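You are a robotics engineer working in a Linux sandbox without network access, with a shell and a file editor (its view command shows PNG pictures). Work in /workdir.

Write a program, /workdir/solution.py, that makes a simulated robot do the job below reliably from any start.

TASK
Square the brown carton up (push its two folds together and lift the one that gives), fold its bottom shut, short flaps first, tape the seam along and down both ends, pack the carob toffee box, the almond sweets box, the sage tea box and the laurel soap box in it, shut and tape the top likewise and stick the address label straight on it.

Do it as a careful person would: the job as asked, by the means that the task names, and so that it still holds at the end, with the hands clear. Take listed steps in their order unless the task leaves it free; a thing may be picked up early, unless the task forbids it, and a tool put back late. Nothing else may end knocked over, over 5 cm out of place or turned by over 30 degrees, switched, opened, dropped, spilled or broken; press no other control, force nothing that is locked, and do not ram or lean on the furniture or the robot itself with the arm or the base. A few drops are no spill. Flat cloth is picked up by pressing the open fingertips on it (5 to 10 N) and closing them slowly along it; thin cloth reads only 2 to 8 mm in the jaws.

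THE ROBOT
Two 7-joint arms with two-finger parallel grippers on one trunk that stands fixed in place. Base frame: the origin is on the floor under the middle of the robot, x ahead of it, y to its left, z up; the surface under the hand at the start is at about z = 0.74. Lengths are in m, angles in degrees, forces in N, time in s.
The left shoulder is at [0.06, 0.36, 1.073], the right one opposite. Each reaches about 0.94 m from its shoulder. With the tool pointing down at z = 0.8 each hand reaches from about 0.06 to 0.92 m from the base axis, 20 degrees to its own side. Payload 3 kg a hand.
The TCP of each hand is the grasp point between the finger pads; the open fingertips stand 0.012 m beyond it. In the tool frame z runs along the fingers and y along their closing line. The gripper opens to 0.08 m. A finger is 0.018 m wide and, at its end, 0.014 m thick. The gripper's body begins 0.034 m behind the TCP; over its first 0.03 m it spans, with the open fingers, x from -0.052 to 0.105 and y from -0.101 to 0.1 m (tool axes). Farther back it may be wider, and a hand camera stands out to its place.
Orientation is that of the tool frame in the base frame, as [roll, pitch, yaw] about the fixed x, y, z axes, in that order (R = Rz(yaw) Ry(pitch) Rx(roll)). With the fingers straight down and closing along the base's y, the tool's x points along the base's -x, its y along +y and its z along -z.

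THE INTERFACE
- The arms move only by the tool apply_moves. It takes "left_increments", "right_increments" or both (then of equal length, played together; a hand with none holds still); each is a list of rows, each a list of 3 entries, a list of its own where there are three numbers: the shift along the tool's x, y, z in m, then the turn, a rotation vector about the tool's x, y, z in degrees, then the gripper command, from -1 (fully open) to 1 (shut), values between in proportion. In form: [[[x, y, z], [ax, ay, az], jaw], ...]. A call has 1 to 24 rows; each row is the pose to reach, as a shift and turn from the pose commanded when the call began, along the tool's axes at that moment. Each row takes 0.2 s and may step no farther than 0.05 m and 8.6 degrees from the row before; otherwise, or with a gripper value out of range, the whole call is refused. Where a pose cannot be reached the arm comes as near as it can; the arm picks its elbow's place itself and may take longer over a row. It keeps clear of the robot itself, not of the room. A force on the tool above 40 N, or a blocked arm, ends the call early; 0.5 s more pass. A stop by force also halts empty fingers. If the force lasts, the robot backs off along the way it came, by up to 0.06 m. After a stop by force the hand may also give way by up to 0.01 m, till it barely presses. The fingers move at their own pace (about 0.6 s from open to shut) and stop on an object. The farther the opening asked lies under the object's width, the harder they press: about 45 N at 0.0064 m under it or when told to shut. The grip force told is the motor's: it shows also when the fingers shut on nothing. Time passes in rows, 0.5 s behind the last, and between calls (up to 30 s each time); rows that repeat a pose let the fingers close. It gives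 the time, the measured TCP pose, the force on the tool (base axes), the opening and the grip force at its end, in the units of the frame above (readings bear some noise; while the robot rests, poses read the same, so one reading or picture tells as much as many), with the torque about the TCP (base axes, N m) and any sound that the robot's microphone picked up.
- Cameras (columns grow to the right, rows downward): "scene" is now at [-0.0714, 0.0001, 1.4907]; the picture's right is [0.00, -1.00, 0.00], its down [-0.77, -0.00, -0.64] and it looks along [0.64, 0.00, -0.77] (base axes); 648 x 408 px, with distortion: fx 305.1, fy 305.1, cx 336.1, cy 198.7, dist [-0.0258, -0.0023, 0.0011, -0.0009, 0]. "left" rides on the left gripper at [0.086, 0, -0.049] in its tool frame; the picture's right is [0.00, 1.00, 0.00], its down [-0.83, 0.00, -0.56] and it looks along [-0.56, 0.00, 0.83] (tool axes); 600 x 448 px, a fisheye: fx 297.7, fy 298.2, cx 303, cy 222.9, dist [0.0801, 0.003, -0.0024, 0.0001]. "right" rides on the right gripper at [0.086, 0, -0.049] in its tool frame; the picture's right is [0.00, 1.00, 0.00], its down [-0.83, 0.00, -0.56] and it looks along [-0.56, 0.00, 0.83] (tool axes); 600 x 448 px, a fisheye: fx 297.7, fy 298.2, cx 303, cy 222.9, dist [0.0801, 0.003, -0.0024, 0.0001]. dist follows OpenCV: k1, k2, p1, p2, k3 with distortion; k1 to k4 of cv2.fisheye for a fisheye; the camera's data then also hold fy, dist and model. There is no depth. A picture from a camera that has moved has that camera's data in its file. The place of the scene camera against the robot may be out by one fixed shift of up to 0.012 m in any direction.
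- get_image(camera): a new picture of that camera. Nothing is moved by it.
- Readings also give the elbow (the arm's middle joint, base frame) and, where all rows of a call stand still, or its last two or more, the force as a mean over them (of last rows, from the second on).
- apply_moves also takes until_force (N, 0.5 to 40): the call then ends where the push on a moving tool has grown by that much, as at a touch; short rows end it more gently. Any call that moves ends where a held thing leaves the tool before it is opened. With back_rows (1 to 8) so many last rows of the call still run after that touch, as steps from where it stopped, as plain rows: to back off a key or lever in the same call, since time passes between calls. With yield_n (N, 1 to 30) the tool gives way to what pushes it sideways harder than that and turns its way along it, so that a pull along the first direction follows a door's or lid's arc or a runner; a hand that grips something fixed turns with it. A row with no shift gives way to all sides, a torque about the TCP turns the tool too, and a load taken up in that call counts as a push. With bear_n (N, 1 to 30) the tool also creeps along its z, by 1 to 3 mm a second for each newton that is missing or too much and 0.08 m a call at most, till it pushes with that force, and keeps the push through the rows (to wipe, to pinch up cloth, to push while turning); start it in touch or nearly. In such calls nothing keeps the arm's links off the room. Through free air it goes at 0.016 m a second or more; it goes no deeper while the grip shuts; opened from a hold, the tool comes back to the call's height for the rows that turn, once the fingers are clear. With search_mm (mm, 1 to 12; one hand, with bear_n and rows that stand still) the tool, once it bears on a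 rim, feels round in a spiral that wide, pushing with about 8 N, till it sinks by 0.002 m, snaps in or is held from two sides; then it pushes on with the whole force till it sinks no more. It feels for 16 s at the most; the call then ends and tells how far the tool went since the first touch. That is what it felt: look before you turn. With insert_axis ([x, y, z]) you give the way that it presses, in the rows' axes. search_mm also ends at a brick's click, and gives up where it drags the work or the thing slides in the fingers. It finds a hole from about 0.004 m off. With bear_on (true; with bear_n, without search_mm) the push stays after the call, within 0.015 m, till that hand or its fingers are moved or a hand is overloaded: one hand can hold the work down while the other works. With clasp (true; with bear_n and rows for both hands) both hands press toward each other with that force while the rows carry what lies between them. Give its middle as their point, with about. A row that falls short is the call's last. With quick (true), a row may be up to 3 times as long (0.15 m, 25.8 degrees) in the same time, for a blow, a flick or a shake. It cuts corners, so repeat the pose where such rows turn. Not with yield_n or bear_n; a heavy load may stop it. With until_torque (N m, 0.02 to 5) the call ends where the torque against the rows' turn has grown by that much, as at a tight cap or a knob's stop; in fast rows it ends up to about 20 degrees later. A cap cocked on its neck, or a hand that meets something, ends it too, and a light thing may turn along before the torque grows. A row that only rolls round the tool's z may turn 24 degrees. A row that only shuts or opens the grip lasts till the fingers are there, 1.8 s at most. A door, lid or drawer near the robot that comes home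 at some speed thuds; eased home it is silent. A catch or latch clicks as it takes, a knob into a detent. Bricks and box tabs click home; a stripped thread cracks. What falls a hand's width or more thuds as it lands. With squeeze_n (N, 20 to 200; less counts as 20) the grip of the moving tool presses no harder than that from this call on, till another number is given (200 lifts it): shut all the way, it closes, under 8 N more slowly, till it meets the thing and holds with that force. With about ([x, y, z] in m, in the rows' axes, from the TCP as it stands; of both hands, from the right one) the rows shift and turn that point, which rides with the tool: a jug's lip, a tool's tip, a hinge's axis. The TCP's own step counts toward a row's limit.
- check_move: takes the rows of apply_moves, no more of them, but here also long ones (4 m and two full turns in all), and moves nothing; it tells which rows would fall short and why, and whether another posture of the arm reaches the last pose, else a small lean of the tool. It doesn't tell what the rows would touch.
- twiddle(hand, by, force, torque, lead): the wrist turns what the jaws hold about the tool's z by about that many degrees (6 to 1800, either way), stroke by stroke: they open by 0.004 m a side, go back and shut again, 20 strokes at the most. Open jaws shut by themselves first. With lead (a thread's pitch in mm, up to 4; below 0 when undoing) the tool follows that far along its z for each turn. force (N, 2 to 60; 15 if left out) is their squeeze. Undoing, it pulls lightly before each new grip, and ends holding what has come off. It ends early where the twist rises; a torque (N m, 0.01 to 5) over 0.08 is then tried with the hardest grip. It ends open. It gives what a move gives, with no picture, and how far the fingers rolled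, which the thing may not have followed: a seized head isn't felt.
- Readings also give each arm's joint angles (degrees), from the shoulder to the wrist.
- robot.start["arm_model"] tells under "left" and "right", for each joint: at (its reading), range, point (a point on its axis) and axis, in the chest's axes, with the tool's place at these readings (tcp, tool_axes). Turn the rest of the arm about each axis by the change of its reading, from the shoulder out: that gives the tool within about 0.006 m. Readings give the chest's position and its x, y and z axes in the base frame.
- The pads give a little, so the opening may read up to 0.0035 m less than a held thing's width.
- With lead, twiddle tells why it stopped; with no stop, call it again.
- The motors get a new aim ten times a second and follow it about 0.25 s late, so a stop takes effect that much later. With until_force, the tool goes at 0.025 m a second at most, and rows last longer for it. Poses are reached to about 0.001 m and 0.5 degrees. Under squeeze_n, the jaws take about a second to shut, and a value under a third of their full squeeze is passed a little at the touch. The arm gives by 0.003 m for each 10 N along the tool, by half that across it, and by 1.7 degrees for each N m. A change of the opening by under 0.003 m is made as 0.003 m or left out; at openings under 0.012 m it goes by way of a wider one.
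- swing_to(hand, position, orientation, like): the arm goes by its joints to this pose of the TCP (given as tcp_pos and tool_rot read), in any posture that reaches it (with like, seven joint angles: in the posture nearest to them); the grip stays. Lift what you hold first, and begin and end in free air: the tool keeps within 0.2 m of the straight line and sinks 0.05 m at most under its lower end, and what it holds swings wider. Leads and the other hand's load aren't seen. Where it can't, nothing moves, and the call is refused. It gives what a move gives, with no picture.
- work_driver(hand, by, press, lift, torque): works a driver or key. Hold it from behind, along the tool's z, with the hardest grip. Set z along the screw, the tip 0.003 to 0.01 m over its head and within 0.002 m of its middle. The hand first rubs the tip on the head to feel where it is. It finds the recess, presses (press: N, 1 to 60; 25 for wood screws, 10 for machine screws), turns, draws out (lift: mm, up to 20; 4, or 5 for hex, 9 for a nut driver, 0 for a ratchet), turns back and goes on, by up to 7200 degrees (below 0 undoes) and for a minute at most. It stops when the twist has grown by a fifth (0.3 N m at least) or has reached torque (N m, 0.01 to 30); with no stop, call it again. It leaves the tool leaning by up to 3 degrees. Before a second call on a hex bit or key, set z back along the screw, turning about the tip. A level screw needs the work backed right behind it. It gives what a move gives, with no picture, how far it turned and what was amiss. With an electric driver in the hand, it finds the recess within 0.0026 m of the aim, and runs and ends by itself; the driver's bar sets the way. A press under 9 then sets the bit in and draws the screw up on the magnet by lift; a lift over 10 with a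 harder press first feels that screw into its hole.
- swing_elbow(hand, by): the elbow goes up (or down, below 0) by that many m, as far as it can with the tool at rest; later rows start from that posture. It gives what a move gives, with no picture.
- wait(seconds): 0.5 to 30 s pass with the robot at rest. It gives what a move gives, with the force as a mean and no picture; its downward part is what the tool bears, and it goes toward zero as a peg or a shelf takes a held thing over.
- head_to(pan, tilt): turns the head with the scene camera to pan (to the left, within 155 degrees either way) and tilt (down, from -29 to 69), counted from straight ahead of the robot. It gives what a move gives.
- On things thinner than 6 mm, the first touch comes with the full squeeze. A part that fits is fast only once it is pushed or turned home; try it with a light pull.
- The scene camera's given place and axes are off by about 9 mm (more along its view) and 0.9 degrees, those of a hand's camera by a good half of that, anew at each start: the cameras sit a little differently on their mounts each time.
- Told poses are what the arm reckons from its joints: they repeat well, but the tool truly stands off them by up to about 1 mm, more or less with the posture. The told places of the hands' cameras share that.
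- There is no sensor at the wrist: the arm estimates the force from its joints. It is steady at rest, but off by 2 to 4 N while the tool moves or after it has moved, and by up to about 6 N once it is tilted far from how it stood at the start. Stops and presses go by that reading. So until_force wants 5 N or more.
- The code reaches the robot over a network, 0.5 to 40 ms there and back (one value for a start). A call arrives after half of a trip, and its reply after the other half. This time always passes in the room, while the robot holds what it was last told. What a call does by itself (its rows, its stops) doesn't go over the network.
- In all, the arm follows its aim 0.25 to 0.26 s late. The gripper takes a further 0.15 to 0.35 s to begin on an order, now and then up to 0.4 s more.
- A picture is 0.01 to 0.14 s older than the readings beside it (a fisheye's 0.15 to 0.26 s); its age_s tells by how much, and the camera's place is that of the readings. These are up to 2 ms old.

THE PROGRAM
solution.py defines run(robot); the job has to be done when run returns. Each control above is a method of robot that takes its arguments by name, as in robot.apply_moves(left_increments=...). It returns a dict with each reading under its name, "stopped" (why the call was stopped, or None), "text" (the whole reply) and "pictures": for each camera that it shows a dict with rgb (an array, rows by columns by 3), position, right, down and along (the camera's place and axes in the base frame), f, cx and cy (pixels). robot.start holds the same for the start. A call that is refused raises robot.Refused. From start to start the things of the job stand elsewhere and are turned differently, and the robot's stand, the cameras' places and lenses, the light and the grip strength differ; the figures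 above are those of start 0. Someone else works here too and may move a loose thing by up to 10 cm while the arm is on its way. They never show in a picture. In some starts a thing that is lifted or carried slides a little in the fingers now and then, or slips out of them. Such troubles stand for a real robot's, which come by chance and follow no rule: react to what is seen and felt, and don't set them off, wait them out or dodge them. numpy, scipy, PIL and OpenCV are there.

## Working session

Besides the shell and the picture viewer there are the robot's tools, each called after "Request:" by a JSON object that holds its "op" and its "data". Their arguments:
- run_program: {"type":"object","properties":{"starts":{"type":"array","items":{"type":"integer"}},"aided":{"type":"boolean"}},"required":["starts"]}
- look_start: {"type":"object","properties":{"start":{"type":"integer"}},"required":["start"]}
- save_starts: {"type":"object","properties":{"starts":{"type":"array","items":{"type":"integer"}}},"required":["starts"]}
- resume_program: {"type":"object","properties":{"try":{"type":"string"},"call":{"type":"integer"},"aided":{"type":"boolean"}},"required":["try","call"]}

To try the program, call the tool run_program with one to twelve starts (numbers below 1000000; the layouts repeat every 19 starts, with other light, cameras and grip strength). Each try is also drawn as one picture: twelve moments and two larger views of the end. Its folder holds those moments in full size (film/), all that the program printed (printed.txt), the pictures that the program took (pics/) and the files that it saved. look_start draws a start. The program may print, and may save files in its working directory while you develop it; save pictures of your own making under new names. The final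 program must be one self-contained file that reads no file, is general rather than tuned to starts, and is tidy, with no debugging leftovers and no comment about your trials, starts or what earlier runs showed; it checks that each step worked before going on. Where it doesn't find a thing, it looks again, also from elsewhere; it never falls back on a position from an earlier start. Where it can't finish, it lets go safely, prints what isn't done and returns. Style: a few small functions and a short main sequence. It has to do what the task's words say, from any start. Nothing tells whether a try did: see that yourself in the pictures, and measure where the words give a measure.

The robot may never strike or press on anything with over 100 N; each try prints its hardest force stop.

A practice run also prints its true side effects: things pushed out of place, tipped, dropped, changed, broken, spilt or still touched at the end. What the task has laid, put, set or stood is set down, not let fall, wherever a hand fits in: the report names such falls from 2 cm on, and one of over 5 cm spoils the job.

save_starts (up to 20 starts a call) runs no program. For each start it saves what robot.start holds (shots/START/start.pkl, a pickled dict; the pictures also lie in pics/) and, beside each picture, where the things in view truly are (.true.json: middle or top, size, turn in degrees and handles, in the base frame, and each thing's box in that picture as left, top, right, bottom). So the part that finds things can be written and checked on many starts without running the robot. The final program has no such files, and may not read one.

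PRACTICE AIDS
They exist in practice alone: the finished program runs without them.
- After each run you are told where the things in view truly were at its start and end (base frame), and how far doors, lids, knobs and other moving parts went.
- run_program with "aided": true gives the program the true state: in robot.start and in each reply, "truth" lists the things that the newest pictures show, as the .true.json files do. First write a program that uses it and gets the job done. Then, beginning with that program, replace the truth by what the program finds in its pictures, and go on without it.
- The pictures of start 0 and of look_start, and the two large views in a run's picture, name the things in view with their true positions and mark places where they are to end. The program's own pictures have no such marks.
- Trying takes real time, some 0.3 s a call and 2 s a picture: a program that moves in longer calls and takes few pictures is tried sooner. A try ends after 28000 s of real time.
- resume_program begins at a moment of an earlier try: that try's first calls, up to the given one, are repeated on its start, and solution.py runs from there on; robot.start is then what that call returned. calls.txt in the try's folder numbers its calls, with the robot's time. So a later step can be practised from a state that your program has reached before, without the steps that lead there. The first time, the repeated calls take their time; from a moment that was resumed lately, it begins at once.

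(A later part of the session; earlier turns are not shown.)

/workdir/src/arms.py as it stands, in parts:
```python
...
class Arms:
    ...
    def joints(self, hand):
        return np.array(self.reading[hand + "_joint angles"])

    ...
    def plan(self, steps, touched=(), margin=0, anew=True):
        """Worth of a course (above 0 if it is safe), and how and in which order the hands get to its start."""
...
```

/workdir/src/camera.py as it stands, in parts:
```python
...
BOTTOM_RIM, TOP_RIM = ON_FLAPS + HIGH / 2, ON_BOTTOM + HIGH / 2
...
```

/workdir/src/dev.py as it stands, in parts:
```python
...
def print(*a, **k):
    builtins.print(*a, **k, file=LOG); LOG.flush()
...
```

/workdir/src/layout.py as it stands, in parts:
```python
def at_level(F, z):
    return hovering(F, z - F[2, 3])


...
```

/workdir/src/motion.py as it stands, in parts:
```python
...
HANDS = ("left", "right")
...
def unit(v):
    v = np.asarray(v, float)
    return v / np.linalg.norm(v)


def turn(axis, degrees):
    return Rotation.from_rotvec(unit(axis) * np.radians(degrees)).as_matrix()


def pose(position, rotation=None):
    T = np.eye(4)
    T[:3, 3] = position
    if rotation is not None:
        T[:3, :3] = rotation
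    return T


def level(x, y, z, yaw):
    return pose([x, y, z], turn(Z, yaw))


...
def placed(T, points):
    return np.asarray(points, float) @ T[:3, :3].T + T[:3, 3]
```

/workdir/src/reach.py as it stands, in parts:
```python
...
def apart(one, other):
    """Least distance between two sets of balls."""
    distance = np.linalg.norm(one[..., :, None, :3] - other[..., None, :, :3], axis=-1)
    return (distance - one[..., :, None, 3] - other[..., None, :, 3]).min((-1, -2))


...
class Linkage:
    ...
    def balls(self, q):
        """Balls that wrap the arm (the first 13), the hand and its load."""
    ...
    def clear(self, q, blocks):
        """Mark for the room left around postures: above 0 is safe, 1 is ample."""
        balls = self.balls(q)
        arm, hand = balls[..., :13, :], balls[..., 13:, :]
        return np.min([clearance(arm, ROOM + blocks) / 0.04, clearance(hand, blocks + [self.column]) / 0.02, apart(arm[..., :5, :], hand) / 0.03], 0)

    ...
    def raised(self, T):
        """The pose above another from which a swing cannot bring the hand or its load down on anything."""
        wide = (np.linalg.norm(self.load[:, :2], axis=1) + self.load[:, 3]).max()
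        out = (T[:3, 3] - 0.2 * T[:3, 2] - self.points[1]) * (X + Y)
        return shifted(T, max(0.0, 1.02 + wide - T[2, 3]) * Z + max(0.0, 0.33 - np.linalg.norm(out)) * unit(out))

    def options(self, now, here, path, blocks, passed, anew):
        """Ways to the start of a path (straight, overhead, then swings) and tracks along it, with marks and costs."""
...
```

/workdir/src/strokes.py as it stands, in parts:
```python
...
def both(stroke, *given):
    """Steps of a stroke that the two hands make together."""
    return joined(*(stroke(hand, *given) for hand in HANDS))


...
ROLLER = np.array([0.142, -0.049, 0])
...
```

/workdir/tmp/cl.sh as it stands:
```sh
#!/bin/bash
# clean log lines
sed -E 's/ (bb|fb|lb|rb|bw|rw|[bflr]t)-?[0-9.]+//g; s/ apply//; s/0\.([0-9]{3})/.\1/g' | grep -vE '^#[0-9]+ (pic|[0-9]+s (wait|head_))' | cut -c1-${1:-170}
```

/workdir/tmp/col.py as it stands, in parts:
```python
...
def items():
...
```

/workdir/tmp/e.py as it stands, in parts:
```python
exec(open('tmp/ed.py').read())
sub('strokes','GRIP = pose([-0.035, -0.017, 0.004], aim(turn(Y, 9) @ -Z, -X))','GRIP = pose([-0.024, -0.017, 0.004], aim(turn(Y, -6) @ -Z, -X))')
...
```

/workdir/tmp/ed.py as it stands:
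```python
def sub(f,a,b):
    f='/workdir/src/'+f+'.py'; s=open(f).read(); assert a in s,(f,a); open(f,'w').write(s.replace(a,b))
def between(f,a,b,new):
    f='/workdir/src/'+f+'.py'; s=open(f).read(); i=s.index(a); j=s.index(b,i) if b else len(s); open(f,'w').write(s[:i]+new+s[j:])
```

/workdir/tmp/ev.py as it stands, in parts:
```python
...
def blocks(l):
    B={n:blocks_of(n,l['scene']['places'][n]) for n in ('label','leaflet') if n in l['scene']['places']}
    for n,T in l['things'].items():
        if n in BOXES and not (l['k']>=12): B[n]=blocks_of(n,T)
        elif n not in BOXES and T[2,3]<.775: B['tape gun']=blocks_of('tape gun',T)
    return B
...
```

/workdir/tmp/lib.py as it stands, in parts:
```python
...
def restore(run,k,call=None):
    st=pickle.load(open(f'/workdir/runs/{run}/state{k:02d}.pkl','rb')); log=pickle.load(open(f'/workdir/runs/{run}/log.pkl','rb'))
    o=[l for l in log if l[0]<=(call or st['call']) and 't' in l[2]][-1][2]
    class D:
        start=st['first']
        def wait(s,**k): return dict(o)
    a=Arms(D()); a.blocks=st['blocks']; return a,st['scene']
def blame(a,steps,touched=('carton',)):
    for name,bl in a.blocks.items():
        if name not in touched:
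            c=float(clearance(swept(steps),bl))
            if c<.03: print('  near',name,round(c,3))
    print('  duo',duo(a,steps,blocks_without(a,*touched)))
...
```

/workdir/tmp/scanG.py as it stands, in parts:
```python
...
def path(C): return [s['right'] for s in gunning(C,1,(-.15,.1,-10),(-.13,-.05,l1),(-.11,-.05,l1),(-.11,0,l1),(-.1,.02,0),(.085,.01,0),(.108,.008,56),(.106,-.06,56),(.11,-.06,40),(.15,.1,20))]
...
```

```bash
cd /workdir && sed -n '528,548p' runs/075_start16/log.txt | tmp/cl.sh 230;  sed -n '600,640p' runs/075_start16/log.txt | tmp/cl.sh 150
```

```text
#390 623s L[.368 -.209 .808] F[0.7 -0.5 13.8] w49 lw87.6
#391 626s L[.368 -.209 .811] F[-1.5 1.9 2.8] w62 lw87.6
#392 627s L[.367 -.207 .851] F[-0.1 -0.8 -1.5] w62 lw87.6
#393 629s L[.367 -.207 .971] F[0.2 -0.4 -0.9] w62 lw87.6
#395 633s L[.366 -.208 1.137] F[-1.1 -0.5 0.0] w62 lw87.6
#396 636s swing L[.379 .274 1.137] F[-1.1 -1.3 0.7] w62 lw87.6
#397 639s L[.370 .277 .876] F[1.4 -0.3 1.5] w62 lw87.6
  enter left True dq [ 2 -2 -1  0 -2  2  2] [ 87 -71 -46 143 -43  99  40]
  ready 0 / 8 2.49 l2r0 2s
  note almond (.370,.273,119) err[-2 -2] -1.0
#400 641s L[.371 .274 .876] F[0.0 -0.4 1.3] w44 lw87.6
#401 644s L[.371 .273 .806] F[-0.9 -1.1 1.8] w12
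#402 646s L[.371 .274 .788] F[0.5 -1.0 0.8] w12 stopped in row 6 (left hand): the force on the tool passed its limit at 75 N (the readings are from after the stop); the commanded
  FAILED a move was stopped (stopped in row 6 (left hand): the force on the tool passed its limit at 75 N (the readings are from after the stop); the commanded insist:1392 pack_box:1660 take_box:1421 free_box:1407 play:301 ['3.02 
a move was stopped (stopped in row 6 (left hand): the force on the tool passed its limit at 75 N (the readings are from after the stop); the commanded pose is now the measured one)
#403 649s L[.371 .274 .898] F[-2.7 -1.1 -0.2] w30 lw87.6
#404 650s R[.520 -.400 1.137] F[1.0 1.2 -0.5] w30 lw87.6
#446 720s R[.532 .132 .970] F[1.6 0.6 0.6] w47
#447 723s R[.362 -.205 .970] F[1.1 0.6 -0.4] w47 lw87.6
  ready 0 / 1 3.40 r0l0 0s
  look top (.396,-.178,-139) [ 92 -45  -5 -46   0] sh0.78 err[2 -0] yaw-0.1 tilt90 lw88 1s
#452 726s R[.365 -.206 .862] F[1.9 1.5 0.0] w47 lw87.6
#453 729s R[.365 -.206 .822] F[1.3 1.3 -0.9] w47 lw87.6
#454 730s R[.365 -.206 .822] F[1.4 1.4 -0.7] w62 lw87.6
#455 731s R[.365 -.205 .872] F[1.4 -0.1 1.1] w62 lw87.6
#456 732s R[.364 -.206 .970] F[1.4 1.0 1.1] w62 lw87.6
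#458 738s R[.442 -.303 1.137] F[1.9 0.9 0.6] w62 lw87.6
#459 739s L[.520 .400 1.137] F[-0.9 -0.8 1.1] w30 lw87.6
  WITHDRAW ['-53.87 r0l0', '-194.00 r1l0', '-1.56 l2r0', '-1.56 l2r0', '3.37 r2l0', '3.37 r2l0', '-53.87 r0l0', '-72.39 r2l0'] [0.94, 0.78, 0.78]
#460 740s R[.470 -.340 1.157] F[2.0 1.7 -0.2] w62 lw87.6
#461 742s L[.470 .341 1.157] F[0.5 1.3 -0.8] w30 lw87.6
  WITHDRAW ['-1.56 l2r0', '-1.56 l2r0', '3.37 r2l0', '3.37 r2l0', '-53.87 r0l0', '-72.39 r2l0', '-54.06 l0r0', '-72.34 r2l0'] [0.94, 0.78, 0.78]
#462 743s L[.520 .280 1.197] F[-1.3 -0.2 -0.8] w30 lw87.6
#463 745s R[.520 -.279 1.197] F[3.0 1.2 -0.3] w62
  WITHDRAW ['3.37 r2l0', '3.37 r2l0', '-53.87 r0l0', '-72.39 r2l0', '-54.06 l0r0', '-72.34 r2l0', '-53.95 l0r0', '-72.29 r2l0'] [0.94, 0.78, 0.78]
#464 746s L[.470 .220 1.257] F[-0.5 3.1 1.1] w30
#465 748s R[.469 -.220 1.257] F[1.7 0.7 -0.4] w62
  WITHDRAW ['-53.87 r0l0', '-72.39 r2l0', '-54.06 l0r0', '-72.34 r2l0', '-53.95 l0r0', '-72.29 r2l0', '-55.18 l0r0', '-72.24 r2l0'] [0.94, 0.78, 0.78]
  FAILED the arms find no way to their next place pack_box:1660 take_box:1426 at_thing:1347 approach:1336 ready:348 ['-53.95 l0r0', '-72.29 r2l0', '-5
the arms find no way to their next place
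#466 749s L[.470 .220 1.257] F[0.8 -1.5 -1.0] w30
#467 750s R[.470 -.220 1.257] F[2.0 1.0 0.2] w62
#469 753s L[.519 .401 1.257] F[0.9 -1.2 0.4] w30
#470 754s R[.495 -.310 1.257] F[1.1 1.5 0.9] w62
  WITHDRAW ['-53.87 r0l0', '-72.39 r2l0', '-54.06 l0r0', '-72.34 r2l0', '-53.95 l0r0', '-72.29 r2l0', '-55.18 l0r0', '-72.24 r2l0'] [0.94, 0.78, 0.78]
  LET GO done
#471 758s L[.418 .459 .861] F[1.0 0.0 0.4] w30
  ready 0 / 1 3.54 l0r0 0s
  note laurel (.418,.458,180) err[-1 -1] -0.2
#474 761s L[.418 .458 .860] F[0.1 0.5 -0.7] w78
```

```bash
cd /workdir && grep -n "^def panels" -A32 src/camera.py | head -70; sed -n '730,772p' runs/075_start3/log.txt | tmp/cl.sh 140 | grep -v "^#.*L\[.[45]"
```

```text
119:def panels(T, square, upper=(0, 0, 0, 0), lower=0):
120-    """Corners of the carton's walls and flaps, about the middle of its tube; flaps count from the side -y on, leftward."""
121-    sides = np.array([0.2 * X, 0.15 * turn(Z, square) @ X])
122-    start, solids = -sides.sum(0) / 2, []
123-    for k, side in enumerate([*sides, *-sides]):
124-        along, half = unit(side), 0.0455 - 0.004 * (k % 2)
125-        out = np.array([along[1], -along[0], 0])
126-        solids.append(start - 0.001 * along - half * Z + CORNERS @ [side + 0.002 * along, CARD * out, 2 * half * Z])
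127-        for up, angle in ((Z, np.radians(upper[k])), (-Z, np.radians(lower))):
128-            way, face = up * np.cos(angle) - out * np.sin(angle), out * np.cos(angle) + up * np.sin(angle)
129-            solids.append(start + 0.002 * along + half * up + CORNERS @ [side - 0.004 * along, CARD * face, (FLAP + 0.0015) * way])
130-        start = start + side
131-    return np.array(solids) @ T[:3, :3].T + T[:3, 3]
132-
133-
134-def lying(x, y, yaw, square):
135-    """The carton's panels while it lies on a long wall, whose middle and heading are given."""
136-    middle = 0.075 * np.array([np.cos(np.radians(square)), 0, np.sin(np.radians(square))])
137-    return panels(level(x, y, TABLE + CARD, yaw) @ pose(middle, turn(X, 90)), square)
138-
139-
140-def standing(z, lower, x, y, yaw, square, *upper):
141-    """The carton's panels while its middle is at a height and its lower flaps are at an angle."""
142-    return panels(level(x, y, z, yaw), square, upper, lower)
143-
144-
145-def on_end(x, y, yaw):
146-    return panels(level(x, y, ON_END, yaw) @ pose([0, 0, 0], turn(Y, -90)), 90, (90,) * 4)
#542 893s R[.413 -.577 .970] F[0.3 -0.7 -4.7] w22 lw87.4
#543 899s R[.415 -.577 1.213] F[-1.1 0.4 -5.4] w22 lw87.4
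#544 902s swing R[.515 -.047 1.213] F[2.1 -3.8 -4.9] w22 lw87.4
#545 904s R[.514 -.049 1.108] F[2.3 -3.7 -4.5] w22 lw87.4
  enter right True dq [0 0 0 0 0 0 0] [  3  25  11  93  76 126  66]
#546 906s L[.356 -.251 .967] F[-1.6 -1.1 -0.4] w12 lw87.4
  ready 0 / 1 3.27 r2l0 2s
  grip [-38 17 34] ry8 true [-34 17 32] ry10
  FAILED the tape gun has slid in the hand tape:1634 at_carton:1343 approach:1337 <lambda>:1343 look_at_grip:1323 [] [0.94, 0.95, 0.85, 0.64
the tape gun has slid in the hand
#549 911s L[.357 -.242 1.076] F[0.1 1.1 -2.4] w30 lw87.4
#550 912s R[.514 -.049 1.109] F[1.7 -2.4 -4.5] w22 lw87.4
#552 918s R[.477 -.237 1.214] F[1.9 -1.2 -0.8] w0 lw87.4 heard: thud stopped in row 20 (right hand): the held thing left the tool; the comma
  FAILED a move was stopped (stopped in row 20 (right hand): the held thing left the tool; the commanded pose is now the measured one) put_o
a move was stopped (stopped in row 20 (right hand): the held thing left the tool; the commanded pose is now the measured one)
#553 919s L[.358 -.242 1.076] F[-0.8 1.8 -1.2] w30 lw87.4
#554 920s R[.477 -.236 1.214] F[2.0 -0.5 -0.5] w30 lw87.4
#557 928s R[.520 -.400 1.214] F[2.3 -2.1 -0.4] w30
  WITHDRAW ['3.09 r1l0'] [0.95, 0.85, 0.64]
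  LET GO done
  note tape g (.719,-.411,107) 
#560 930s R[.520 -.400 1.214] F[2.3 -2.8 -0.4] w30
  WITHDRAW ['3.09 r1l0', '-1.63 r2l0'] [0.95, 0.85, 0.64]
#562 932s R[.470 -.341 1.234] F[2.9 -1.7 -0.7] w30
  WITHDRAW ['3.09 r1l0', '-1.63 r2l0', '-1.58 r2l0'] [0.95, 0.85, 0.64]
#564 935s R[.520 -.280 1.274] F[1.3 -1.7 -2.2] w30
  WITHDRAW ['3.09 r1l0', '-1.63 r2l0', '-1.58 r2l0', '-1.53 r2l0'] [0.95, 0.85, 0.64]
#566 938s R[.470 -.220 1.335] F[2.2 -1.4 -0.9] w30 
  WITHDRAW ['3.09 r1l0', '-1.63 r2l0', '-1.58 r2l0', '-1.53 r2l0', '-1.48 r2l0'] [0.95, 0.85, 0.64]
  FAILED the arms find no way to their next place tape:1633 take_gun:1623 at_thing:1347 approach:1336 ready:348 ['-1.63 r2l0', '-1.58 r2l0',
the arms find no way to their next place
#568 940s R[.470 -.220 1.335] F[1.9 -0.4 -1.8] w30 
```

```bash
cd /workdir && cat > tmp/t3.py <<'E'
exec(open('tmp/lib.py').read())
for run in sorted(glob.glob('runs/0[6-9]*')):
    if not os.path.exists(run+'/log.pkl'): continue
    held=False; out=[]; takes=0
    for n,name,o in pickle.load(open(run+'/log.pkl','rb')):
        if 't' not in o: continue
        t=[t for t in o.get('truth',[]) if t['name']=='red tape gun']; z=o['right_tcp_pos'][2]
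        h=.012<o['right_gripper_width']<.03 and o['right_gripper_force']>10
        if h and not held: t0=o['t']; last=None; takes+=1; out.append('|')
        if 'held thing' in str(o.get('stopped')): out.append('%s#%d+%.0fs z%.2f'%('OUT' if held else 'box-out',n,o['t']-t0 if held else 0,z))
        held=h
        if h and t:
            T=pose(o['right_tcp_pos'],Rotation.from_euler('xyz',o['right_tool_rot'],degrees=True).as_matrix()); c,hh=placed(np.linalg.inv(T),[t[0]['centre'],t[0]['handles'][0]])
            if last is not None and (np.linalg.norm(c-last[0])>.007 or np.linalg.norm(hh-last[1])>.012): out.append('#%d+%.0f..%.0fs %s z%.2f d%s%s'%(n,last[2]-t0,o['t']-t0,name[:2],z,((c-last[0])*1000).round().astype(int),((hh-last[1])*1000).round().astype(int)))
            last=c,hh,o['t']
    if takes or out: print(run[5:],*out)
E
python3 tmp/t3.py | tr -s ' ' | cut -c1-260
```

```text
060_start0 |
060_start10 | #255+0..2s ap z0.81 d[ 3 -1 21][ 3 0 20] OUT#277+52s z0.98
060_start13 | #286+46..48s ap z1.03 d[-2 -6 3][-1 12 -5]
060_start5 | #276+6..9s ap z1.22 d[ 4 0 11][ -2 -1 -12] #289+32..34s ap z1.10 d[-4 -6 1][-2 7 0]
061_start10 |
062_start0 |
063_start5 | #14+10..12s ap z1.22 d[ 2 -1 18][ -1 -1 -18]
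064_start3 | #280+2..4s ap z1.05 d[ 5 0 23][ -1 -1 -26] OUT#369+113s z0.90
064_start8 box-out#59+0s z1.16 | OUT#288+4s z1.00
067_start0 | | #371+69..75s ap z1.21 d[-7 0 -7][-11 0 8] | |
067_start10 box-out#95+0s z1.16 box-out#121+0s z1.16 |
067_start13 |
067_start2 |
067_start4 |
067_start5 |
067_start7 |
072_start5 |
073_start5 |
074_start5 |
075_start1 | | | |
075_start12 | #270+0..2s ap z0.81 d[0 0 9][ 1 0 -11] #271+2..4s ap z0.97 d[ 4 0 11][ -2 0 -17] #290+62..64s ap z0.81 d[-3 0 -9][ 3 0 20] #291+64..67s ap z0.78 d[-2 0 -7][-3 1 11] | #307+2..4s ap z0.97 d[ 4 1 19][ -2 1 -28] #321+42..45s ap z0.81 d[-4 0 -8][ 4 0
075_start15 | | #542+50..54s ap z1.02 d[-3 -6 -3][-2 9 3] | | |
075_start16 | |
075_start17 | #281+2..4s ap z0.97 d[ 3 0 18][ -2 0 -29] #295+40..42s ap z0.81 d[-3 1 -8][ 3 -1 20] #296+42..45s ap z0.78 d[-2 -1 -7][-2 0 13] | #312+2..4s ap z0.97 d[ 2 0 13][ -2 0 -20] #314+10..15s sw z1.17 d[-1 8 3][-10 -12 -5] #328+47..50s ap z0.81 d[ -8 -8
075_start18 | #289+0..2s ap z0.81 d[0 0 9][ 1 -1 -11] #290+2..4s ap z0.97 d[2 0 9][ -1 1 -13] OUT#311+68s z1.21
075_start3 | | #541+0..2s ap z0.81 d[-2 -1 25][ 0 0 19] #542+2..4s ap z0.97 d[5 0 9][ 4 0 -15] OUT#552+29s z1.21
075_start6 |
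075_start9 box-out#80+0s z1.16
076_start17 | #74+96..101s ap z1.20 d[3 6 6][ -1 -11 -10] | | #250+114..120s ap z1.20 d[5 7 7][ -1 -14 -14] OUT#253+126s z0.91
078_start17 |
079_start18 | OUT#84+112s z0.84 |
```

```bash
cd /workdir && for p in "067_start10 95" "067_start10 121" "075_start9 80" "064_start8 59"; do set -- $p; echo == $p; grep -B4 "^#$2 " runs/$1/log.txt | tmp/cl.sh 140; grep -A25 "^#$2 " runs/$1/log.txt | grep -m2 note; done; grep -A12 "^#84 " runs/079_start18/log.txt | grep note
```

```text
== 067_start10 95
#91 156s L[.501 .068 .823] F[1.9 0.3 0.4] w78 lw2.0
#92 158s L[.501 .068 .772] F[0.4 -1.3 0.6] w78 lw2.0
#93 161s L[.500 .068 .773] F[2.5 -0.3 2.1] w49 lw2.0
#94 162s L[.501 .068 .813] F[0.4 0.3 -1.9] w49 lw2.0
#95 164s L[.501 .068 .955] F[-0.1 1.0 -0.5] w30 lw2.0 heard: thud stopped in row 7 (left hand): the held thing left the tool; the commanded 
  note carob  (0.502,0.071,169) err[-1 -0] -0.5
  note carob  (0.502,0.071,168) err[-1 -0] -0.5
== 067_start10 121
#118 202s L[.502 .071 .970] F[1.6 -1.9 -1.2] w49 lw2.0
#119 205s L[.460 .401 .970] F[-0.1 0.4 -3.2] w49
  ready 1 / 2 3.62 l0r0 0s
#121 208s L[.461 .400 .823] F[1.7 1.2 -1.3] w43 heard: thud stopped in row 8 (left hand): the held thing left the tool; the commanded pose i
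  note carob  (0.460,0.400,180) err[-1 -1] -0.3
  note carob  (0.460,0.400,180) err[-1 -1] -0.3
== 075_start9 80
#77 143s L[.551 .096 .970] F[-0.4 -1.3 0.0] w47 lw2.0
#78 147s L[.559 .441 .970] F[0.3 -1.7 0.4] w47 
  ready 1 / 2 3.64 l0r0 0s
#80 149s L[.560 .440 .899] F[0.6 -1.2 0.4] w39  heard: thud stopped in row 4 (left hand): the held thing left the tool; the commanded pose i
  note sage t (0.559,0.439,179) err[0 1] -0.4
  note sage t (0.560,0.439,179) err[1 1] -0.3
== 064_start8 59
#55 104s L[.360 .062 .824] F[0.1 2.4 -1.3] w80 lw2.0
#56 106s L[.361 .062 .773] F[-0.5 0.7 0.1] w80 lw2.0
#57 109s L[.361 .062 .773] F[-0.4 1.5 0.1] w49 lw2.0
#58 110s L[.360 .062 .813] F[0.7 0.8 -4.4] w49 lw2.0
#59 112s L[.360 .062 .899] F[-0.4 1.6 -0.9] w29 lw2.0 stopped in row 4 (left hand): the held thing left the tool; the commanded pose is now 
  note carob  (0.360,0.062,105) err[-0 -0] 0.3
  note tape g (0.557,-0.642,16) 
```

```bash
cd /workdir && grep -n "FAILED\|^STEP 1[2-6]\|bench" runs/075_start6/log.txt | cut -c1-230 | head; grep -n "FAILED" runs/075_start1/log.txt | cut -c1-200;  grep -n "FAILED" runs/075_start15/log.txt | cut -c1-200; grep "look top" runs/075_start6/log.txt | tail -3 | cut -c1-100
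```

```text
82:  bench (0.500,-0.240,-154) lean -11 of -11 20s
605:STEP 12 fold_short_flaps call 453 t 756.3
618:  FAILED the arms find no way to their next place fold_short_flaps:1551 work:1454 at_carton:1343 approach:1336 ready:348 ['-4.33 l2r2', '-4.28 l2r2', '-4.23 r2l2', '-4.18 r2l2'] [0.89, 0.82, 0.89, 0.85]
639:  FAILED the arms find no way to their next place fold_short_flaps:1551 work:1454 at_carton:1343 approach:1336 ready:348 ['-4.33 l2r2', '-4.28 l2r2', '-4.23 l2r2', '-4.18 r2l2'] [0.89, 0.82, 0.89, 0.85]
660:  FAILED the arms find no way to their next place fold_short_flaps:1551 work:1454 at_carton:1343 approach:1336 ready:348 ['-4.33 l2r2', '-4.28 l2r2', '-4.23 l2r2', '-4.18 l2r2'] [0.89, 0.82, 0.89, 0.85]
681:  FAILED the arms find no way to their next place fold_short_flaps:1551 work:1454 at_carton:1343 approach:1336 ready:348 ['-4.33 l2r2', '-4.28 l2r2', '-4.23 l2r2', '-4.18 l2r2'] [0.89, 0.82, 0.89, 0.85]
178:  FAILED a move was stopped (fell short) run:1814 insist:1392 lay_out:1489 work:1457 play:301 ['3.17 r0l0'] [0.97, 0.98, 0.98, 0.83]
833:  FAILED the tape does not hold the flaps down run:1814 insist:1392 tape:1639 ['3.21 r0l0'] [0.68, 0.93, 0.69, 0.64]
950:  FAILED the tape does not hold the flaps down run:1814 insist:1392 tape:1639 ['3.24 r0l0'] [0.64, 0.92, 0.63, 0.63]
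1091:  FAILED the hands cannot bring the label to the carton run:1814 insist:1392 stick_label:1683 take_label:1675 ['-33.09 l2r2', '-4.33 r2l2', '-33.43 l2r2', '-4.40 r2l2'] [0.63, 0.92, 0.63, 0.63]
1100:  FAILED the hands cannot bring the label to the carton run:1814 insist:1392 stick_label:1683 take_label:1675 ['-33.09 r2l2', '-4.33 r2l2', '-33.43 l2r2', '-4.40 r2l2'] [0.63, 0.92, 0.63, 0.63]
1109:  FAILED the hands cannot bring the label to the carton run:1814 insist:1392 stick_label:1683 take_label:1675 ['-33.09 r2l2', '-4.33 r2l2', '-33.43 l2r2', '-4.40 r2l2'] [0.63, 0.92, 0.63, 0.63]
1118:  FAILED the hands cannot bring the label to the carton run:1814 insist:1392 stick_label:1683 take_label:1675 ['-33.09 r2l2', '-4.33 r2l2', '-33.43 l2r2', '-4.40 r2l2'] [0.63, 0.92, 0.63, 0.63]
94:  FAILED a move was stopped (stopped in row 8 (left hand): the force on the tool passed its limit at 40 N (the readings are from after the stop); the commanded clear_boxes:1448 insist:1392 park_box
791:  FAILED the tape gun does not meet the carton insist:1392 tape:1635 lay:1614 press:1595 feel:1590 ['3.61 r0l0'] [0.98, 0.98, 0.73, 1.0]
845:  FAILED the carton does not look as it should tape:1634 at_carton:1343 approach:1337 <lambda>:1343 look:1312 [] [0.1, 0.2, 0.09, 0.37]
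897:  FAILED the carton does not look as it should tape:1634 at_carton:1343 approach:1337 <lambda>:1343 look:1312 [] [0.11, 0.2, 0.13, 0.27]
949:  FAILED the carton does not look as it should tape:1634 at_carton:1343 approach:1337 <lambda>:1343 look:1312 [] [0.12, 0.2, 0.07, 0.27]
  look top (0.500,-0.241,-154) [ 93 -45   4 -47   0] sh0.82 err[2 -1] yaw-0.3 tilt90 bb90 bt-46 fb90
  look top (0.500,-0.241,-154) [ 92 -45   5 -46   0] sh0.89 err[4 -2] yaw-0.1 tilt90 bb90 bt-46 fb90
  look top (0.499,-0.241,-154) [ 93 -45   5 -47   0] sh0.85 err[3 -1] yaw-0.2 tilt90 bb90 bt-46 fb90
```

```bash
cd /workdir && cat > tmp/t4.py <<'E'
exec(open('tmp/lib.py').read())
a,s=restore('075_start6',12); print({k:[b[0][:3,3].round(3) for b in v][:1] for k,v in a.blocks.items()}); print([a.joints(h).round() for h in HANDS],[a.aimed[h][:3,3].round(3) for h in HANDS])
steps=both(short_folding,at_level(s['carton'],TOP_RIM),.005); blame(a,steps); 
for h in HANDS:
    o=a.options(h,steps,['carton'],True); print(h,o['marks'][:6].round(2),o['kinds'][:6], a.links[h].clear(a.joints(h)[None],[]))
print(a.plan(steps,['carton'])[0])
l,r=(a.links[h].balls(a.joints(h)) for h in HANDS); print(apart(l,r))
E
OMP_NUM_THREADS=1 python3 tmp/t4.py;  sed -n '590,620p' runs/075_start6/log.txt | tmp/cl.sh 140
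```

```text
{'leaflet': [array([ 0.87 , -0.385,  0.873])], 'label': [array([ 0.776, -0.028,  0.778])], 'carton': [array([ 0.5  , -0.242,  0.822])], 'tape gun': [array([ 0.649, -0.623,  0.769])]}
[array([47., 44.,  6., 69., -4., 67., 79.]), array([ 109.,   26., -126.,  122.,   27.,   83., -143.])] [array([ 0.537, -0.222,  0.97 ]), array([ 0.52 , -0.4  ,  1.138])]
  duo (np.float64(0.6724945738758139), 'b@7:20-20')
left [-4.33 -4.34 -4.4  -4.45 -4.48 -4.58] [ 9 14 11 10 13 12] [2.5618]
right [0.61 0.61 0.62 0.64 0.62 0.65] [16 13 15 18 14 17] [2.3722]
-4.328747214086852
0.0657809633488537
#441 740s L[.423 .139 .811] F[-0.8 0.4 -1.3] w50 lw87.5
#442 742s L[.423 .139 .970] F[-0.9 -0.6 -1.8] w50 lw87.5
#443 745s L[.539 -.223 .970] F[-1.3 0.5 -0.5] w50 lw87.5
  ready 0 / 1 3.41 r0l0 0s
  look top (.499,-.241,-154) [ 93 -45   5 -47   0] sh0.85 err[3 -1] yaw-0.2 tilt90 lw88 1s
#448 749s L[.537 -.223 .856] F[-1.1 -0.6 -1.1] w50
#449 751s L[.537 -.223 .817] F[-1.1 0.0 0.9] w50
#450 752s L[.537 -.223 .817] F[-1.7 0.9 3.1] w62
#451 754s L[.537 -.223 .866] F[-0.9 -0.2 -0.9] w62
#452 755s L[.537 -.222 .970] F[-0.4 0.9 0.2] w62 lw87.5
STEP 12 fold_short_flaps call 453 t 756.3
#454 762s L[.521 .400 1.139] F[0.0 -0.4 0.4] w62 lw87.5
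#455 763s R[.520 -.399 1.138] F[0.6 0.9 1.2] w12 lw87.5
  WITHDRAW ['3.43 l0r0', '-4.33 l2r2'] [0.82, 0.89, 0.85]
#456 766s R[.470 -.341 1.157] F[-0.3 1.0 -0.9] w12 lw87.5
#457 767s L[.471 .339 1.159] F[0.2 0.1 1.3] w62 lw87.5
  WITHDRAW ['3.43 l0r0', '-4.33 l2r2', '-4.28 l2r2'] [0.82, 0.89, 0.85]
#458 769s L[.520 .279 1.198] F[-0.7 1.2 0.4] w62 lw87.5
#459 770s R[.519 -.280 1.198] F[-1.5 0.5 0.6] w12 lw87.5
  WITHDRAW ['3.43 l0r0', '-4.33 l2r2', '-4.28 l2r2', '-4.23 r2l2'] [0.82, 0.89, 0.85]
#460 773s L[.471 .219 1.258] F[-0.4 1.0 -0.4] w62 lw87.5
#461 774s R[.470 -.221 1.258] F[0.3 3.2 1.2] w12
  WITHDRAW ['3.43 l0r0', '-4.33 l2r2', '-4.28 l2r2', '-4.23 r2l2', '-4.18 r2l2'] [0.82, 0.89, 0.85]
  FAILED the arms find no way to their next place fold_short_flaps:1551 work:1454 at_carton:1343 approach:1336 ready:348 ['-4.33 l2r2', '-4.
the arms find no way to their next place
#462 775s L[.471 .219 1.258] F[0.3 0.9 -0.1] w62
```

```bash
cd /workdir && python3 - <<'E'
exec(open('tmp/ed.py').read())
sub('reach','''max(0.0, 0.33 - np.linalg.norm(out)) * unit(out))''','''np.clip(np.linalg.norm(out), 0.33, 0.67) * unit(out) - out)''')
E
awk 'NR>700 && NR<1092' runs/075_start1/log.txt | grep -E "look|heard|FAILED|STEP" | sed -E 's/ F\[[^]]*\]//g' | cut -c1-165 | head -40
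```

```text
  look top (0.474,-0.237,-158) [ 90 -34  55 -37  45] sh0.74 err[2 1] yaw-0.8 tilt90 bb90 bt-45 fb90 ft-45 lb90 lt47 lw88 rb90 rt42 1s
STEP 13 fold_long_flaps call 526 t 885.2
  look top (0.473,-0.238,-160) [ 94 -42  57 -44  76] sh0.87 err[3 1] yaw0.8 tilt90 bb90 bt-45 fb90 ft-45 lb90 lt47 lw88 rb90 rt42 1s
  look top (0.480,-0.226,-162) [92 38 88 45 86] sh0.68 err[-3 4] yaw0.8 tilt90 bb90 bt44 fb90 ft38 lb90 lt86 lw89 rb90 rt87 1s
STEP 14 tape call 542 t 916.3
  look top (0.485,-0.227,-162) [93 35 88 43 86] sh0.93 err[2 2] yaw1.1 tilt90 bb90 bt44 fb90 ft38 lb90 lt86 lw89 rb90 rt87 0s
#576 987s apply R[0.682 -0.169 0.937] w22 bb90.0 bt90.2 bw90.6 ft90.2 lb89.7 lt89.9 lw89.4 rb89.7 rt89.9 heard: rip
#578 988s apply R[0.678 -0.170 0.937] w22 bb90.0 bt90.2 bw90.6 ft90.2 lb89.7 lt89.9 lw89.4 rb89.7 rt89.9 heard: rip
#579 991s apply R[0.678 -0.170 0.963] w22 bb90.0 bt90.2 bw90.6 ft90.2 lb89.7 lt89.9 lw89.4 rb89.7 rt89.9 heard: snap, rip
#580 992s apply R[0.678 -0.170 0.980] w22 bb90.0 bt90.3 bw90.6 ft90.3 lb89.7 lt90.0 lw89.4 rb89.7 rt90.0 heard: rip
#583 995s apply R[0.677 -0.170 0.994] w22 bb90.0 bt90.3 bw90.6 ft90.3 lb89.7 lt90.0 lw89.4 rb89.7 rt90.0 heard: rip
#589 1003s apply R[0.582 -0.200 1.023] w22 bb90.0 bt90.3 bw90.6 ft90.3 lb89.7 lt90.0 lw89.4 rb89.7 rt90.0 heard: rip
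#591 1011s apply R[0.405 -0.258 1.026] w22 bt90.3 bw90.6 ft90.3 lb89.7 lt90.0 lw89.4 rb89.7 rt90.0 rw89.4 heard: rip, rip, rip, rip
#603 1032s apply R[0.259 -0.306 0.947] w22 bb90.0 bt90.3 bw90.6 ft90.3 lb89.7 lt90.0 rb89.7 rt90.0 rw89.4 heard: rip
#606 1035s apply R[0.262 -0.305 0.919] w22 bb90.0 bt90.3 bw90.6 ft90.3 lb89.7 lt90.0 rb89.7 rt90.0 rw89.4 heard: rip, rip, snap, rip
#607 1040s apply R[0.297 -0.294 0.933] w22 bb90.0 bt90.3 bw90.6 ft90.3 lb89.7 lt90.0 rb89.7 rt90.0 rw89.4 heard: snap
  look top (0.490,-0.229,-163) [ 86 102  91  80  90] sh0.64 err[6 -1] yaw0.8 tilt90 bb90 bt90 fb90 ft90 lb90 lt90 lw89 rb90 rt90 1s
  FAILED the tape does not hold the flaps down run:1814 insist:1392 tape:1639 ['3.21 r0l0'] [0.68, 0.93, 0.69, 0.64]
  look top (0.487,-0.229,-162) [ 92 102  91  87  90] sh0.92 err[2 -0] yaw0.1 tilt90 bb90 bt90 fb90 ft90 lb90 lt90 lw89 rb90 rt90 0s
#656 1126s apply R[0.685 -0.170 0.936] w22 bt90.3 bw90.6 ft90.3 lt90.0 lw89.4 rt90.0 rw89.4 heard: rip
#660 1131s apply R[0.679 -0.171 0.962] w22 bt90.3 bw90.6 ft90.3 lt90.0 lw89.4 rt90.0 rw89.4 heard: snap, rip
#661 1132s apply R[0.680 -0.171 0.980] w22 bt90.3 bw90.6 ft90.3 lt90.0 lw89.4 rt90.0 rw89.4 heard: rip
#664 1135s apply R[0.679 -0.171 0.993] w22 bt90.3 bw90.6 ft90.3 lt90.0 lw89.4 rt90.0 rw89.4 heard: rip
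#668 1141s apply R[0.586 -0.201 1.022] w22 bt90.3 bw90.6 ft90.3 lt90.0 lw89.4 rt90.0 rw89.4 heard: rip
#670 1149s apply R[0.409 -0.258 1.026] w22 bt90.3 bw90.6 ft90.3 lt90.0 lw89.4 rt90.0 rw89.4 heard: rip, rip, rip, rip
#680 1168s apply R[0.260 -0.306 0.947] w22 bt90.3 bw90.6 ft90.3 lt90.0 lw89.4 rt90.0 rw89.4 heard: rip
#684 1173s apply R[0.265 -0.306 0.918] w22 bt90.3 bw90.6 ft90.3 lt90.0 lw89.4 rt90.0 rw89.4 heard: rip, rip, snap, rip
#685 1177s apply R[0.300 -0.294 0.932] w22 bt90.3 bw90.6 ft90.3 lt90.0 lw89.4 rt90.0 rw89.4 heard: snap
  look top (0.492,-0.230,-162) [ 86 100  94  79  90] sh0.63 err[5 -2] yaw0.1 tilt90 bb90 bt90 fb90 ft90 lb90 lt90 lw89 rb90 rt90 1s
  FAILED the tape does not hold the flaps down run:1814 insist:1392 tape:1639 ['3.24 r0l0'] [0.64, 0.92, 0.63, 0.63]
  look top (0.489,-0.228,-162) [ 91 100  94  87  90] sh0.92 err[3 0] yaw0.2 tilt90 bb90 bt90 fb90 ft90 lb90 lt90 lw89 rb90 rt90 0s
#733 1266s apply R[0.688 -0.169 0.935] w22 bt90.3 bw90.6 ft90.3 lt90.0 lw89.4 rt90.0 rw89.4 heard: rip
#738 1269s apply R[0.680 -0.172 0.937] w22 bt90.3 bw90.6 ft90.3 lt90.0 lw89.4 rt90.0 rw89.4 heard: rip
#739 1272s apply R[0.680 -0.173 0.961] w22 bt90.3 bw90.6 ft90.3 lt90.0 lw89.4 rt90.0 rw89.4 heard: snap, rip
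#740 1273s apply R[0.680 -0.172 0.979] w22 bt90.3 bw90.6 ft90.3 lt90.0 lw89.4 rt90.0 rw89.4 heard: rip
#743 1276s apply R[0.679 -0.173 0.993] w22 bt90.3 bw90.6 ft90.3 lt90.0 lw89.4 rt90.0 rw89.4 heard: rip
#749 1284s apply R[0.584 -0.202 1.022] w22 bt90.3 bw90.6 ft90.3 lt90.0 lw89.4 rt90.0 rw89.4 heard: rip
#751 1292s apply R[0.407 -0.259 1.025] w22 bt90.3 bw90.6 ft90.3 lt90.0 lw89.4 rt90.0 rw89.4 heard: rip, rip, rip
#764 1314s apply R[0.262 -0.306 0.947] w22 bt90.3 bw90.6 ft90.3 lt90.0 lw89.4 rt90.0 rw89.4 heard: rip
#767 1317s apply R[0.265 -0.305 0.919] w22 bt90.3 bw90.6 ft90.3 lt90.0 lw89.4 rt90.0 rw89.4 heard: rip, rip
```

```bash
cd /workdir && sed -n '88,94p' runs/075_start15/log.txt | tmp/cl.sh 170; awk 'NR>668 && NR<792' runs/075_start15/log.txt | grep -vE "push" | tmp/cl.sh 120 | awk 'NR<=16 || NR%2==0' | head -60
```

```text
  ready 1 / 3 3.64 l0r0 1s
  note carob  (.431,.044,-146) err[1 1] -0.6
#54 105s L[.431 .045 .862] F[-1.0 2.2 0.6] w80 lw2.0
#55 106s L[.431 .044 .823] F[0.4 -0.2 -0.6] w80 lw2.0
#56 108s L[.431 .044 .784] F[-0.3 -0.9 -0.7] w80 lw2.0 stopped in row 8 (left hand): the force on the tool passed its limit at 40 N (the readings are from after the stop)
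  FAILED a move was stopped (stopped in row 8 (left hand): the force on the tool passed its limit at 40 N (the readings are from after the stop); the commanded clear_boxe
#497 826s R[.553 -.623 .944] F[-0.1 0.3 1.1] w11 lw88.2
  ready 0 / 1 3.53 r0l0 0s
  note tape g (.521,-.615,22) err[-3 2] 0.1
#500 828s R[.495 -.643 .863] F[0.8 -1.9 0.5] w60 lw88.2
#501 829s R[.495 -.643 .822] F[2.0 -2.0 1.9] w60 lw88.2
#502 831s R[.496 -.643 .773] F[0.4 -1.8 1.6] w60 lw88.2
#503 833s R[.495 -.643 .773] F[0.4 -1.0 2.3] w22 lw88.2
#504 834s R[.495 -.643 .813] F[-0.3 -1.0 -3.9] w22 lw88.2
#505 837s R[.496 -.643 .970] F[0.2 -0.2 -3.5] w22 lw88.2
#506 843s R[.496 -.643 1.213] F[-0.7 -1.2 -3.0] w22 lw88.2
#507 847s swing R[.595 -.180 1.214] F[0.4 0.7 -2.9] w22 lw88.2
#508 849s R[.595 -.182 1.109] F[0.5 0.8 -1.7] w22 lw88.2
  enter right True dq [0 0 1 0 0 0 0] [ -5  23   1  95  81 124  62]
#509 851s L[.380 -.305 .968] F[-0.7 -0.2 0.7] w12 lw88.2
  ready 0 / 1 3.31 r2l0 2s
  grip [-35 17 -1] ry-10 true [-39 17 0] ry-8
#514 855s L[.383 -.306 .869] F[-2.4 -0.3 6.2] w70 lw88.2
#516 860s R[.596 -.179 .958] F[0.6 0.1 -2.4] w22 lw88.2
#518 861s R[.585 -.185 .957] F[1.8 0.2 -2.5] w22 lw88.2
#520 863s R[.581 -.187 .957] F[2.1 -0.3 -2.8] w22 lw88.2
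#522 864s R[.578 -.189 .957] F[2.1 -0.4 -2.6] w22 lw88.2
#524 866s R[.574 -.192 .957] F[1.9 -0.4 -3.6] w22 lw88.2
#526 867s R[.571 -.193 .957] F[3.6 1.1 -3.7] w22 lw88.2
#528 869s R[.568 -.195 .957] F[5.1 3.0 -3.6] w22 lw88.2 heard: rip
#530 870s R[.566 -.196 .957] F[7.1 3.8 -3.4] w22 lw88.2
#532 873s R[.564 -.198 .983] F[6.7 1.8 -6.5] w22 lw88.1 heard: rip, snap, rip
#534 875s R[.563 -.198 1.005] F[7.3 2.1 -6.3] w22 lw88.1
#536 877s R[.564 -.198 1.014] F[5.9 1.9 -4.9] w22 lw88.1
#538 880s R[.544 -.209 1.024] F[7.3 4.7 -7.3] w23 lw88.1
#540 881s R[.544 -.209 1.023] F[5.7 3.4 1.3] w23 lw88.1
#542 886s L[.273 -.138 .897] F[-2.8 0.1 0.4] w70 lw88.1
#544 895s L[.462 -.200 .897] F[-3.0 1.5 -1.1] w70
#546 898s L[.487 -.242 .842] F[-1.5 0.2 0.4] w70
#548 906s R[.219 -.402 .945] F[-0.8 -0.1 -2.5] w22
#550 908s R[.223 -.400 .946] F[-1.7 -0.9 -3.5] w22
#552 909s R[.227 -.398 .946] F[-3.3 -0.5 -4.5] w22
#554 911s R[.230 -.396 .946] F[-3.4 0.2 -4.0] w22
#556 912s R[.233 -.394 .946] F[-3.8 0.7 -3.1] w22
#558 913s R[.236 -.392 .945] F[-3.5 -0.1 -3.1] w22
#560 915s R[.240 -.391 .945] F[-3.2 0.0 -2.7] w22
#562 916s R[.243 -.388 .946] F[-3.1 -0.1 -3.0] w22
#564 918s R[.247 -.386 .945] F[-2.1 0.3 -3.0] w22
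#566 919s R[.249 -.385 .946] F[-2.1 0.2 -2.9] w22
#568 921s R[.253 -.382 .946] F[-1.4 -0.1 -2.9] w22
  FAILED the tape gun does not meet the carton insist:1392 tape:1635 lay:1614 press:1595 feel:1590 ['3.61 r0l0'] [0.98, 
```

```bash
cd /workdir && cat > tmp/t5.py <<'E'
exec(open('tmp/lib.py').read())
def roller(run,a,b):
    last={}
    for n,name,o in pickle.load(open(f'runs/{run}/log.pkl','rb')):
        tr={t['name']:t for t in o.get('truth',[])}; last.update(tr)
        if a<=n<=b and 'red tape gun' in tr and 't' in o:
            g=tr['red tape gun']; T=pose(o['right_tcp_pos'],Rotation.from_euler('xyz',o['right_tool_rot'],degrees=True).as_matrix())
            c,h=np.array(g['centre']),np.array(g['handles'][0]); d=unit(c-h); z=unit(np.cross(d,np.cross(-T[:3,2],d))); R=np.column_stack([d,np.cross(z,d),z])@turn(Z,-10.4); r=c+R@ROLLER
            k=last['brown carton']; C=level(*k['centre'][:2],0,k['yaw']); print(n,'roller',(1000*placed(np.linalg.inv(C),r)).round(),'carton',k['centre'],k['yaw'],k['tilt'],'F',(np.array(o['right_force'])@C[:3,:3]).round(1),'L',o['left_force'],o.get('heard',''))
if __name__=='__main__': roller(sys.argv[1],*map(int,sys.argv[2:]))
E
python3 tmp/t5.py 075_start15 530 543; awk 'NR>668 && NR<792' runs/075_start15/log.txt | grep -E "push" | sed -n 14,24p; python3 - <<'E'
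import pickle
for n,name,o in pickle.load(open('/workdir/runs/075_start15/log.pkl','rb')):
    if n in (53,54,55,56,57): print(n,[(t['name'][:5],t['centre'][:2],t['yaw']) for t in o.get('truth',[]) if 'box' in t['name']])
E
```

```text
530 roller [120. -69. 777.] carton [0.396, -0.189, 0.787] 25.0 90 F [ 8.   0.4 -3.4] L [-6.1, 4.5, 22.1] 
531 roller [120. -70. 777.] carton [0.396, -0.189, 0.787] 25.0 90 F [ 8.6  0.4 -3.7] L [-6.1, 4.3, 22.1] 
532 roller [120. -69. 803.] carton [0.396, -0.189, 0.787] 25.0 90 F [ 6.8 -1.2 -6.5] L [-6.2, 3.3, 22.1] rip, snap, rip
533 roller [120. -70. 820.] carton [0.396, -0.189, 0.787] 25.0 90 F [ 7.6 -1.4 -7.2] L [-5.9, 3.7, 21.7] rip
534 roller [120. -70. 824.] carton [0.396, -0.19, 0.787] 25.0 90 F [ 7.5 -1.2 -6.3] L [-6.0, 3.9, 21.8] 
535 roller [120. -69. 828.] carton [0.396, -0.19, 0.788] 25.0 90 F [ 7.  -0.9 -6.8] L [-5.9, 4.2, 21.6] 
536 roller [118. -70. 833.] carton [0.396, -0.19, 0.787] 25.0 90 F [ 6.2 -0.8 -4.9] L [-6.1, 4.3, 21.9] 
537 roller [115. -69. 838.] carton [0.396, -0.19, 0.787] 25.0 90 F [ 4.2 -0.4 -2.9] L [-5.7, 4.3, 21.6] 
538 roller [113. -68. 841.] carton [0.396, -0.19, 0.788] 25.0 90 F [ 8.6  1.2 -7.3] L [-5.6, 4.2, 22.2] 
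539 roller [112. -67. 840.] carton [0.396, -0.19, 0.787] 25.0 90 F [ 8.4  0.3 -3.4] L [-5.9, 3.9, 22.2] 
540 roller [112. -68. 840.] carton [0.396, -0.19, 0.787] 25.0 90 F [6.6 0.7 1.3] L [-6.0, 4.2, 22.2] 
541 roller [112. -67. 840.] carton [0.396, -0.19, 0.787] 25.0 90 F [10.5 -0.4  6.4] L [-5.4, 3.7, 21.8] 
542 roller [ 162. -115.  837.] carton [0.345, -0.106, 0.787] -6.0 90 F [ 0.2 -0.1 -4.1] L [-2.8, 0.1, 0.4] 
543 roller [ 130. -155.  838.] carton [0.345, -0.113, 0.787] -35.0 90 F [ 2.1  1.6 -4.9] L [-2.7, 1.4, -0.4] snap
  push 5.9 [-104 -0 -52] C [441 -267 833]
  push 7.0 [-102 -0 -52] C [441 -267 833]
  push 7.8 [-110 0 -8] C [434 -271 833]
  push 7.7 [-110 0 -4] C [434 -271 833]
  push 8.1 [-110 0 -0] C [434 -271 833]
  push 6.0 [-110 0 4] C [434 -271 833]
  push 3.1 [-110 0 8] C [434 -271 833]
  push 0.0 [-92 0 21] C [434 -271 826]
  push 4.1 [-92 0 19] C [434 -271 826]
  push 9.0 [-92 0 18] C [434 -271 826]
  push 0.0 [121 0 -12] C [434 -271 833]
53 [('carob', [0.43, 0.043], 35.0), ('almon', [0.3, 0.066], -98.0), ('sage ', [0.474, 0.188], -8.0), ('laure', [0.409, -0.061], 44.0)]
54 [('carob', [0.43, 0.043], 35.0), ('almon', [0.3, 0.066], -98.0), ('sage ', [0.474, 0.188], -8.0), ('laure', [0.409, -0.061], 44.0)]
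55 [('carob', [0.38, 0.05], 33.0), ('almon', [0.3, 0.066], -98.0), ('sage ', [0.474, 0.188], -8.0), ('laure', [0.409, -0.061], 44.0)]
56 [('carob', [0.38, 0.05], 33.0), ('almon', [0.3, 0.066], -98.0), ('sage ', [0.474, 0.188], -8.0), ('laure', [0.409, -0.061], 44.0)]
57 [('carob', [0.38, 0.05], 33.0), ('almon', [0.3, 0.066], -98.0), ('sage ', [0.474, 0.188], -8.0), ('laure', [0.409, -0.061], 44.0)]
```

```bash
cd /workdir && cat > tmp/t6.py <<'E'
exec(open('tmp/lib.py').read())
for run in sorted(glob.glob('runs/0[5-9]*')):
    if not os.path.exists(run+'/log.pkl'): continue
    last={}; out=[]; prev=None
    for n,name,o in pickle.load(open(run+'/log.pkl','rb')):
        if 't' in o: cur=o
        for t in o.get('truth',[]):
            k=t['name']
            if 'wall' in k or 'flap' in k or 'inside' in k: continue
            c=np.array(t['centre'])
            if k in last and n-last[k][1]<=2 and .025<np.linalg.norm((c-last[k][0])[:2]) and abs(c[2]-last[k][0][2])<.002 and c[2]<.87:
                d=[np.linalg.norm(np.array(x[h+'_tcp_pos'])-c) for h in HANDS for x in (cur,last[k][2])]; zs=min(x[h+'_tcp_pos'][2] for h in HANDS for x in (cur,last[k][2]))
                if zs>c[2]+(.045 if c[2]<.8 else .12) and not(k=='brown carton' and c[2]>.75 and zs<.98): out.append('%s#%d %dmm yaw%+d'%(k[:9],n,1000*np.linalg.norm(c-last[k][0]),t['yaw']-last[k][3]))
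            last[k]=c,n,cur,t['yaw']
    if out: print(run[5:],*out)
E
python3 tmp/t6.py | cut -c1-200
```

```text
060_start0 carob tof#72 61mm yaw+3
060_start13 almond sw#72 47mm yaw-3
064_start10 sage tea #55 60mm yaw+1
067_start2 brown car#183 67mm yaw-4
067_start3 brown car#187 110mm yaw-6
067_start5 sage tea #75 45mm yaw+0
075_start14 brown car#136 71mm yaw-2
075_start15 carob tof#55 50mm yaw-2 carob tof#542 137mm yaw+328 sage tea #542 136mm yaw-31 laurel so#542 101mm yaw+328 carob tof#543 38mm yaw-28 sage tea #543 36mm yaw-29 laurel so#543 41mm yaw-28
```

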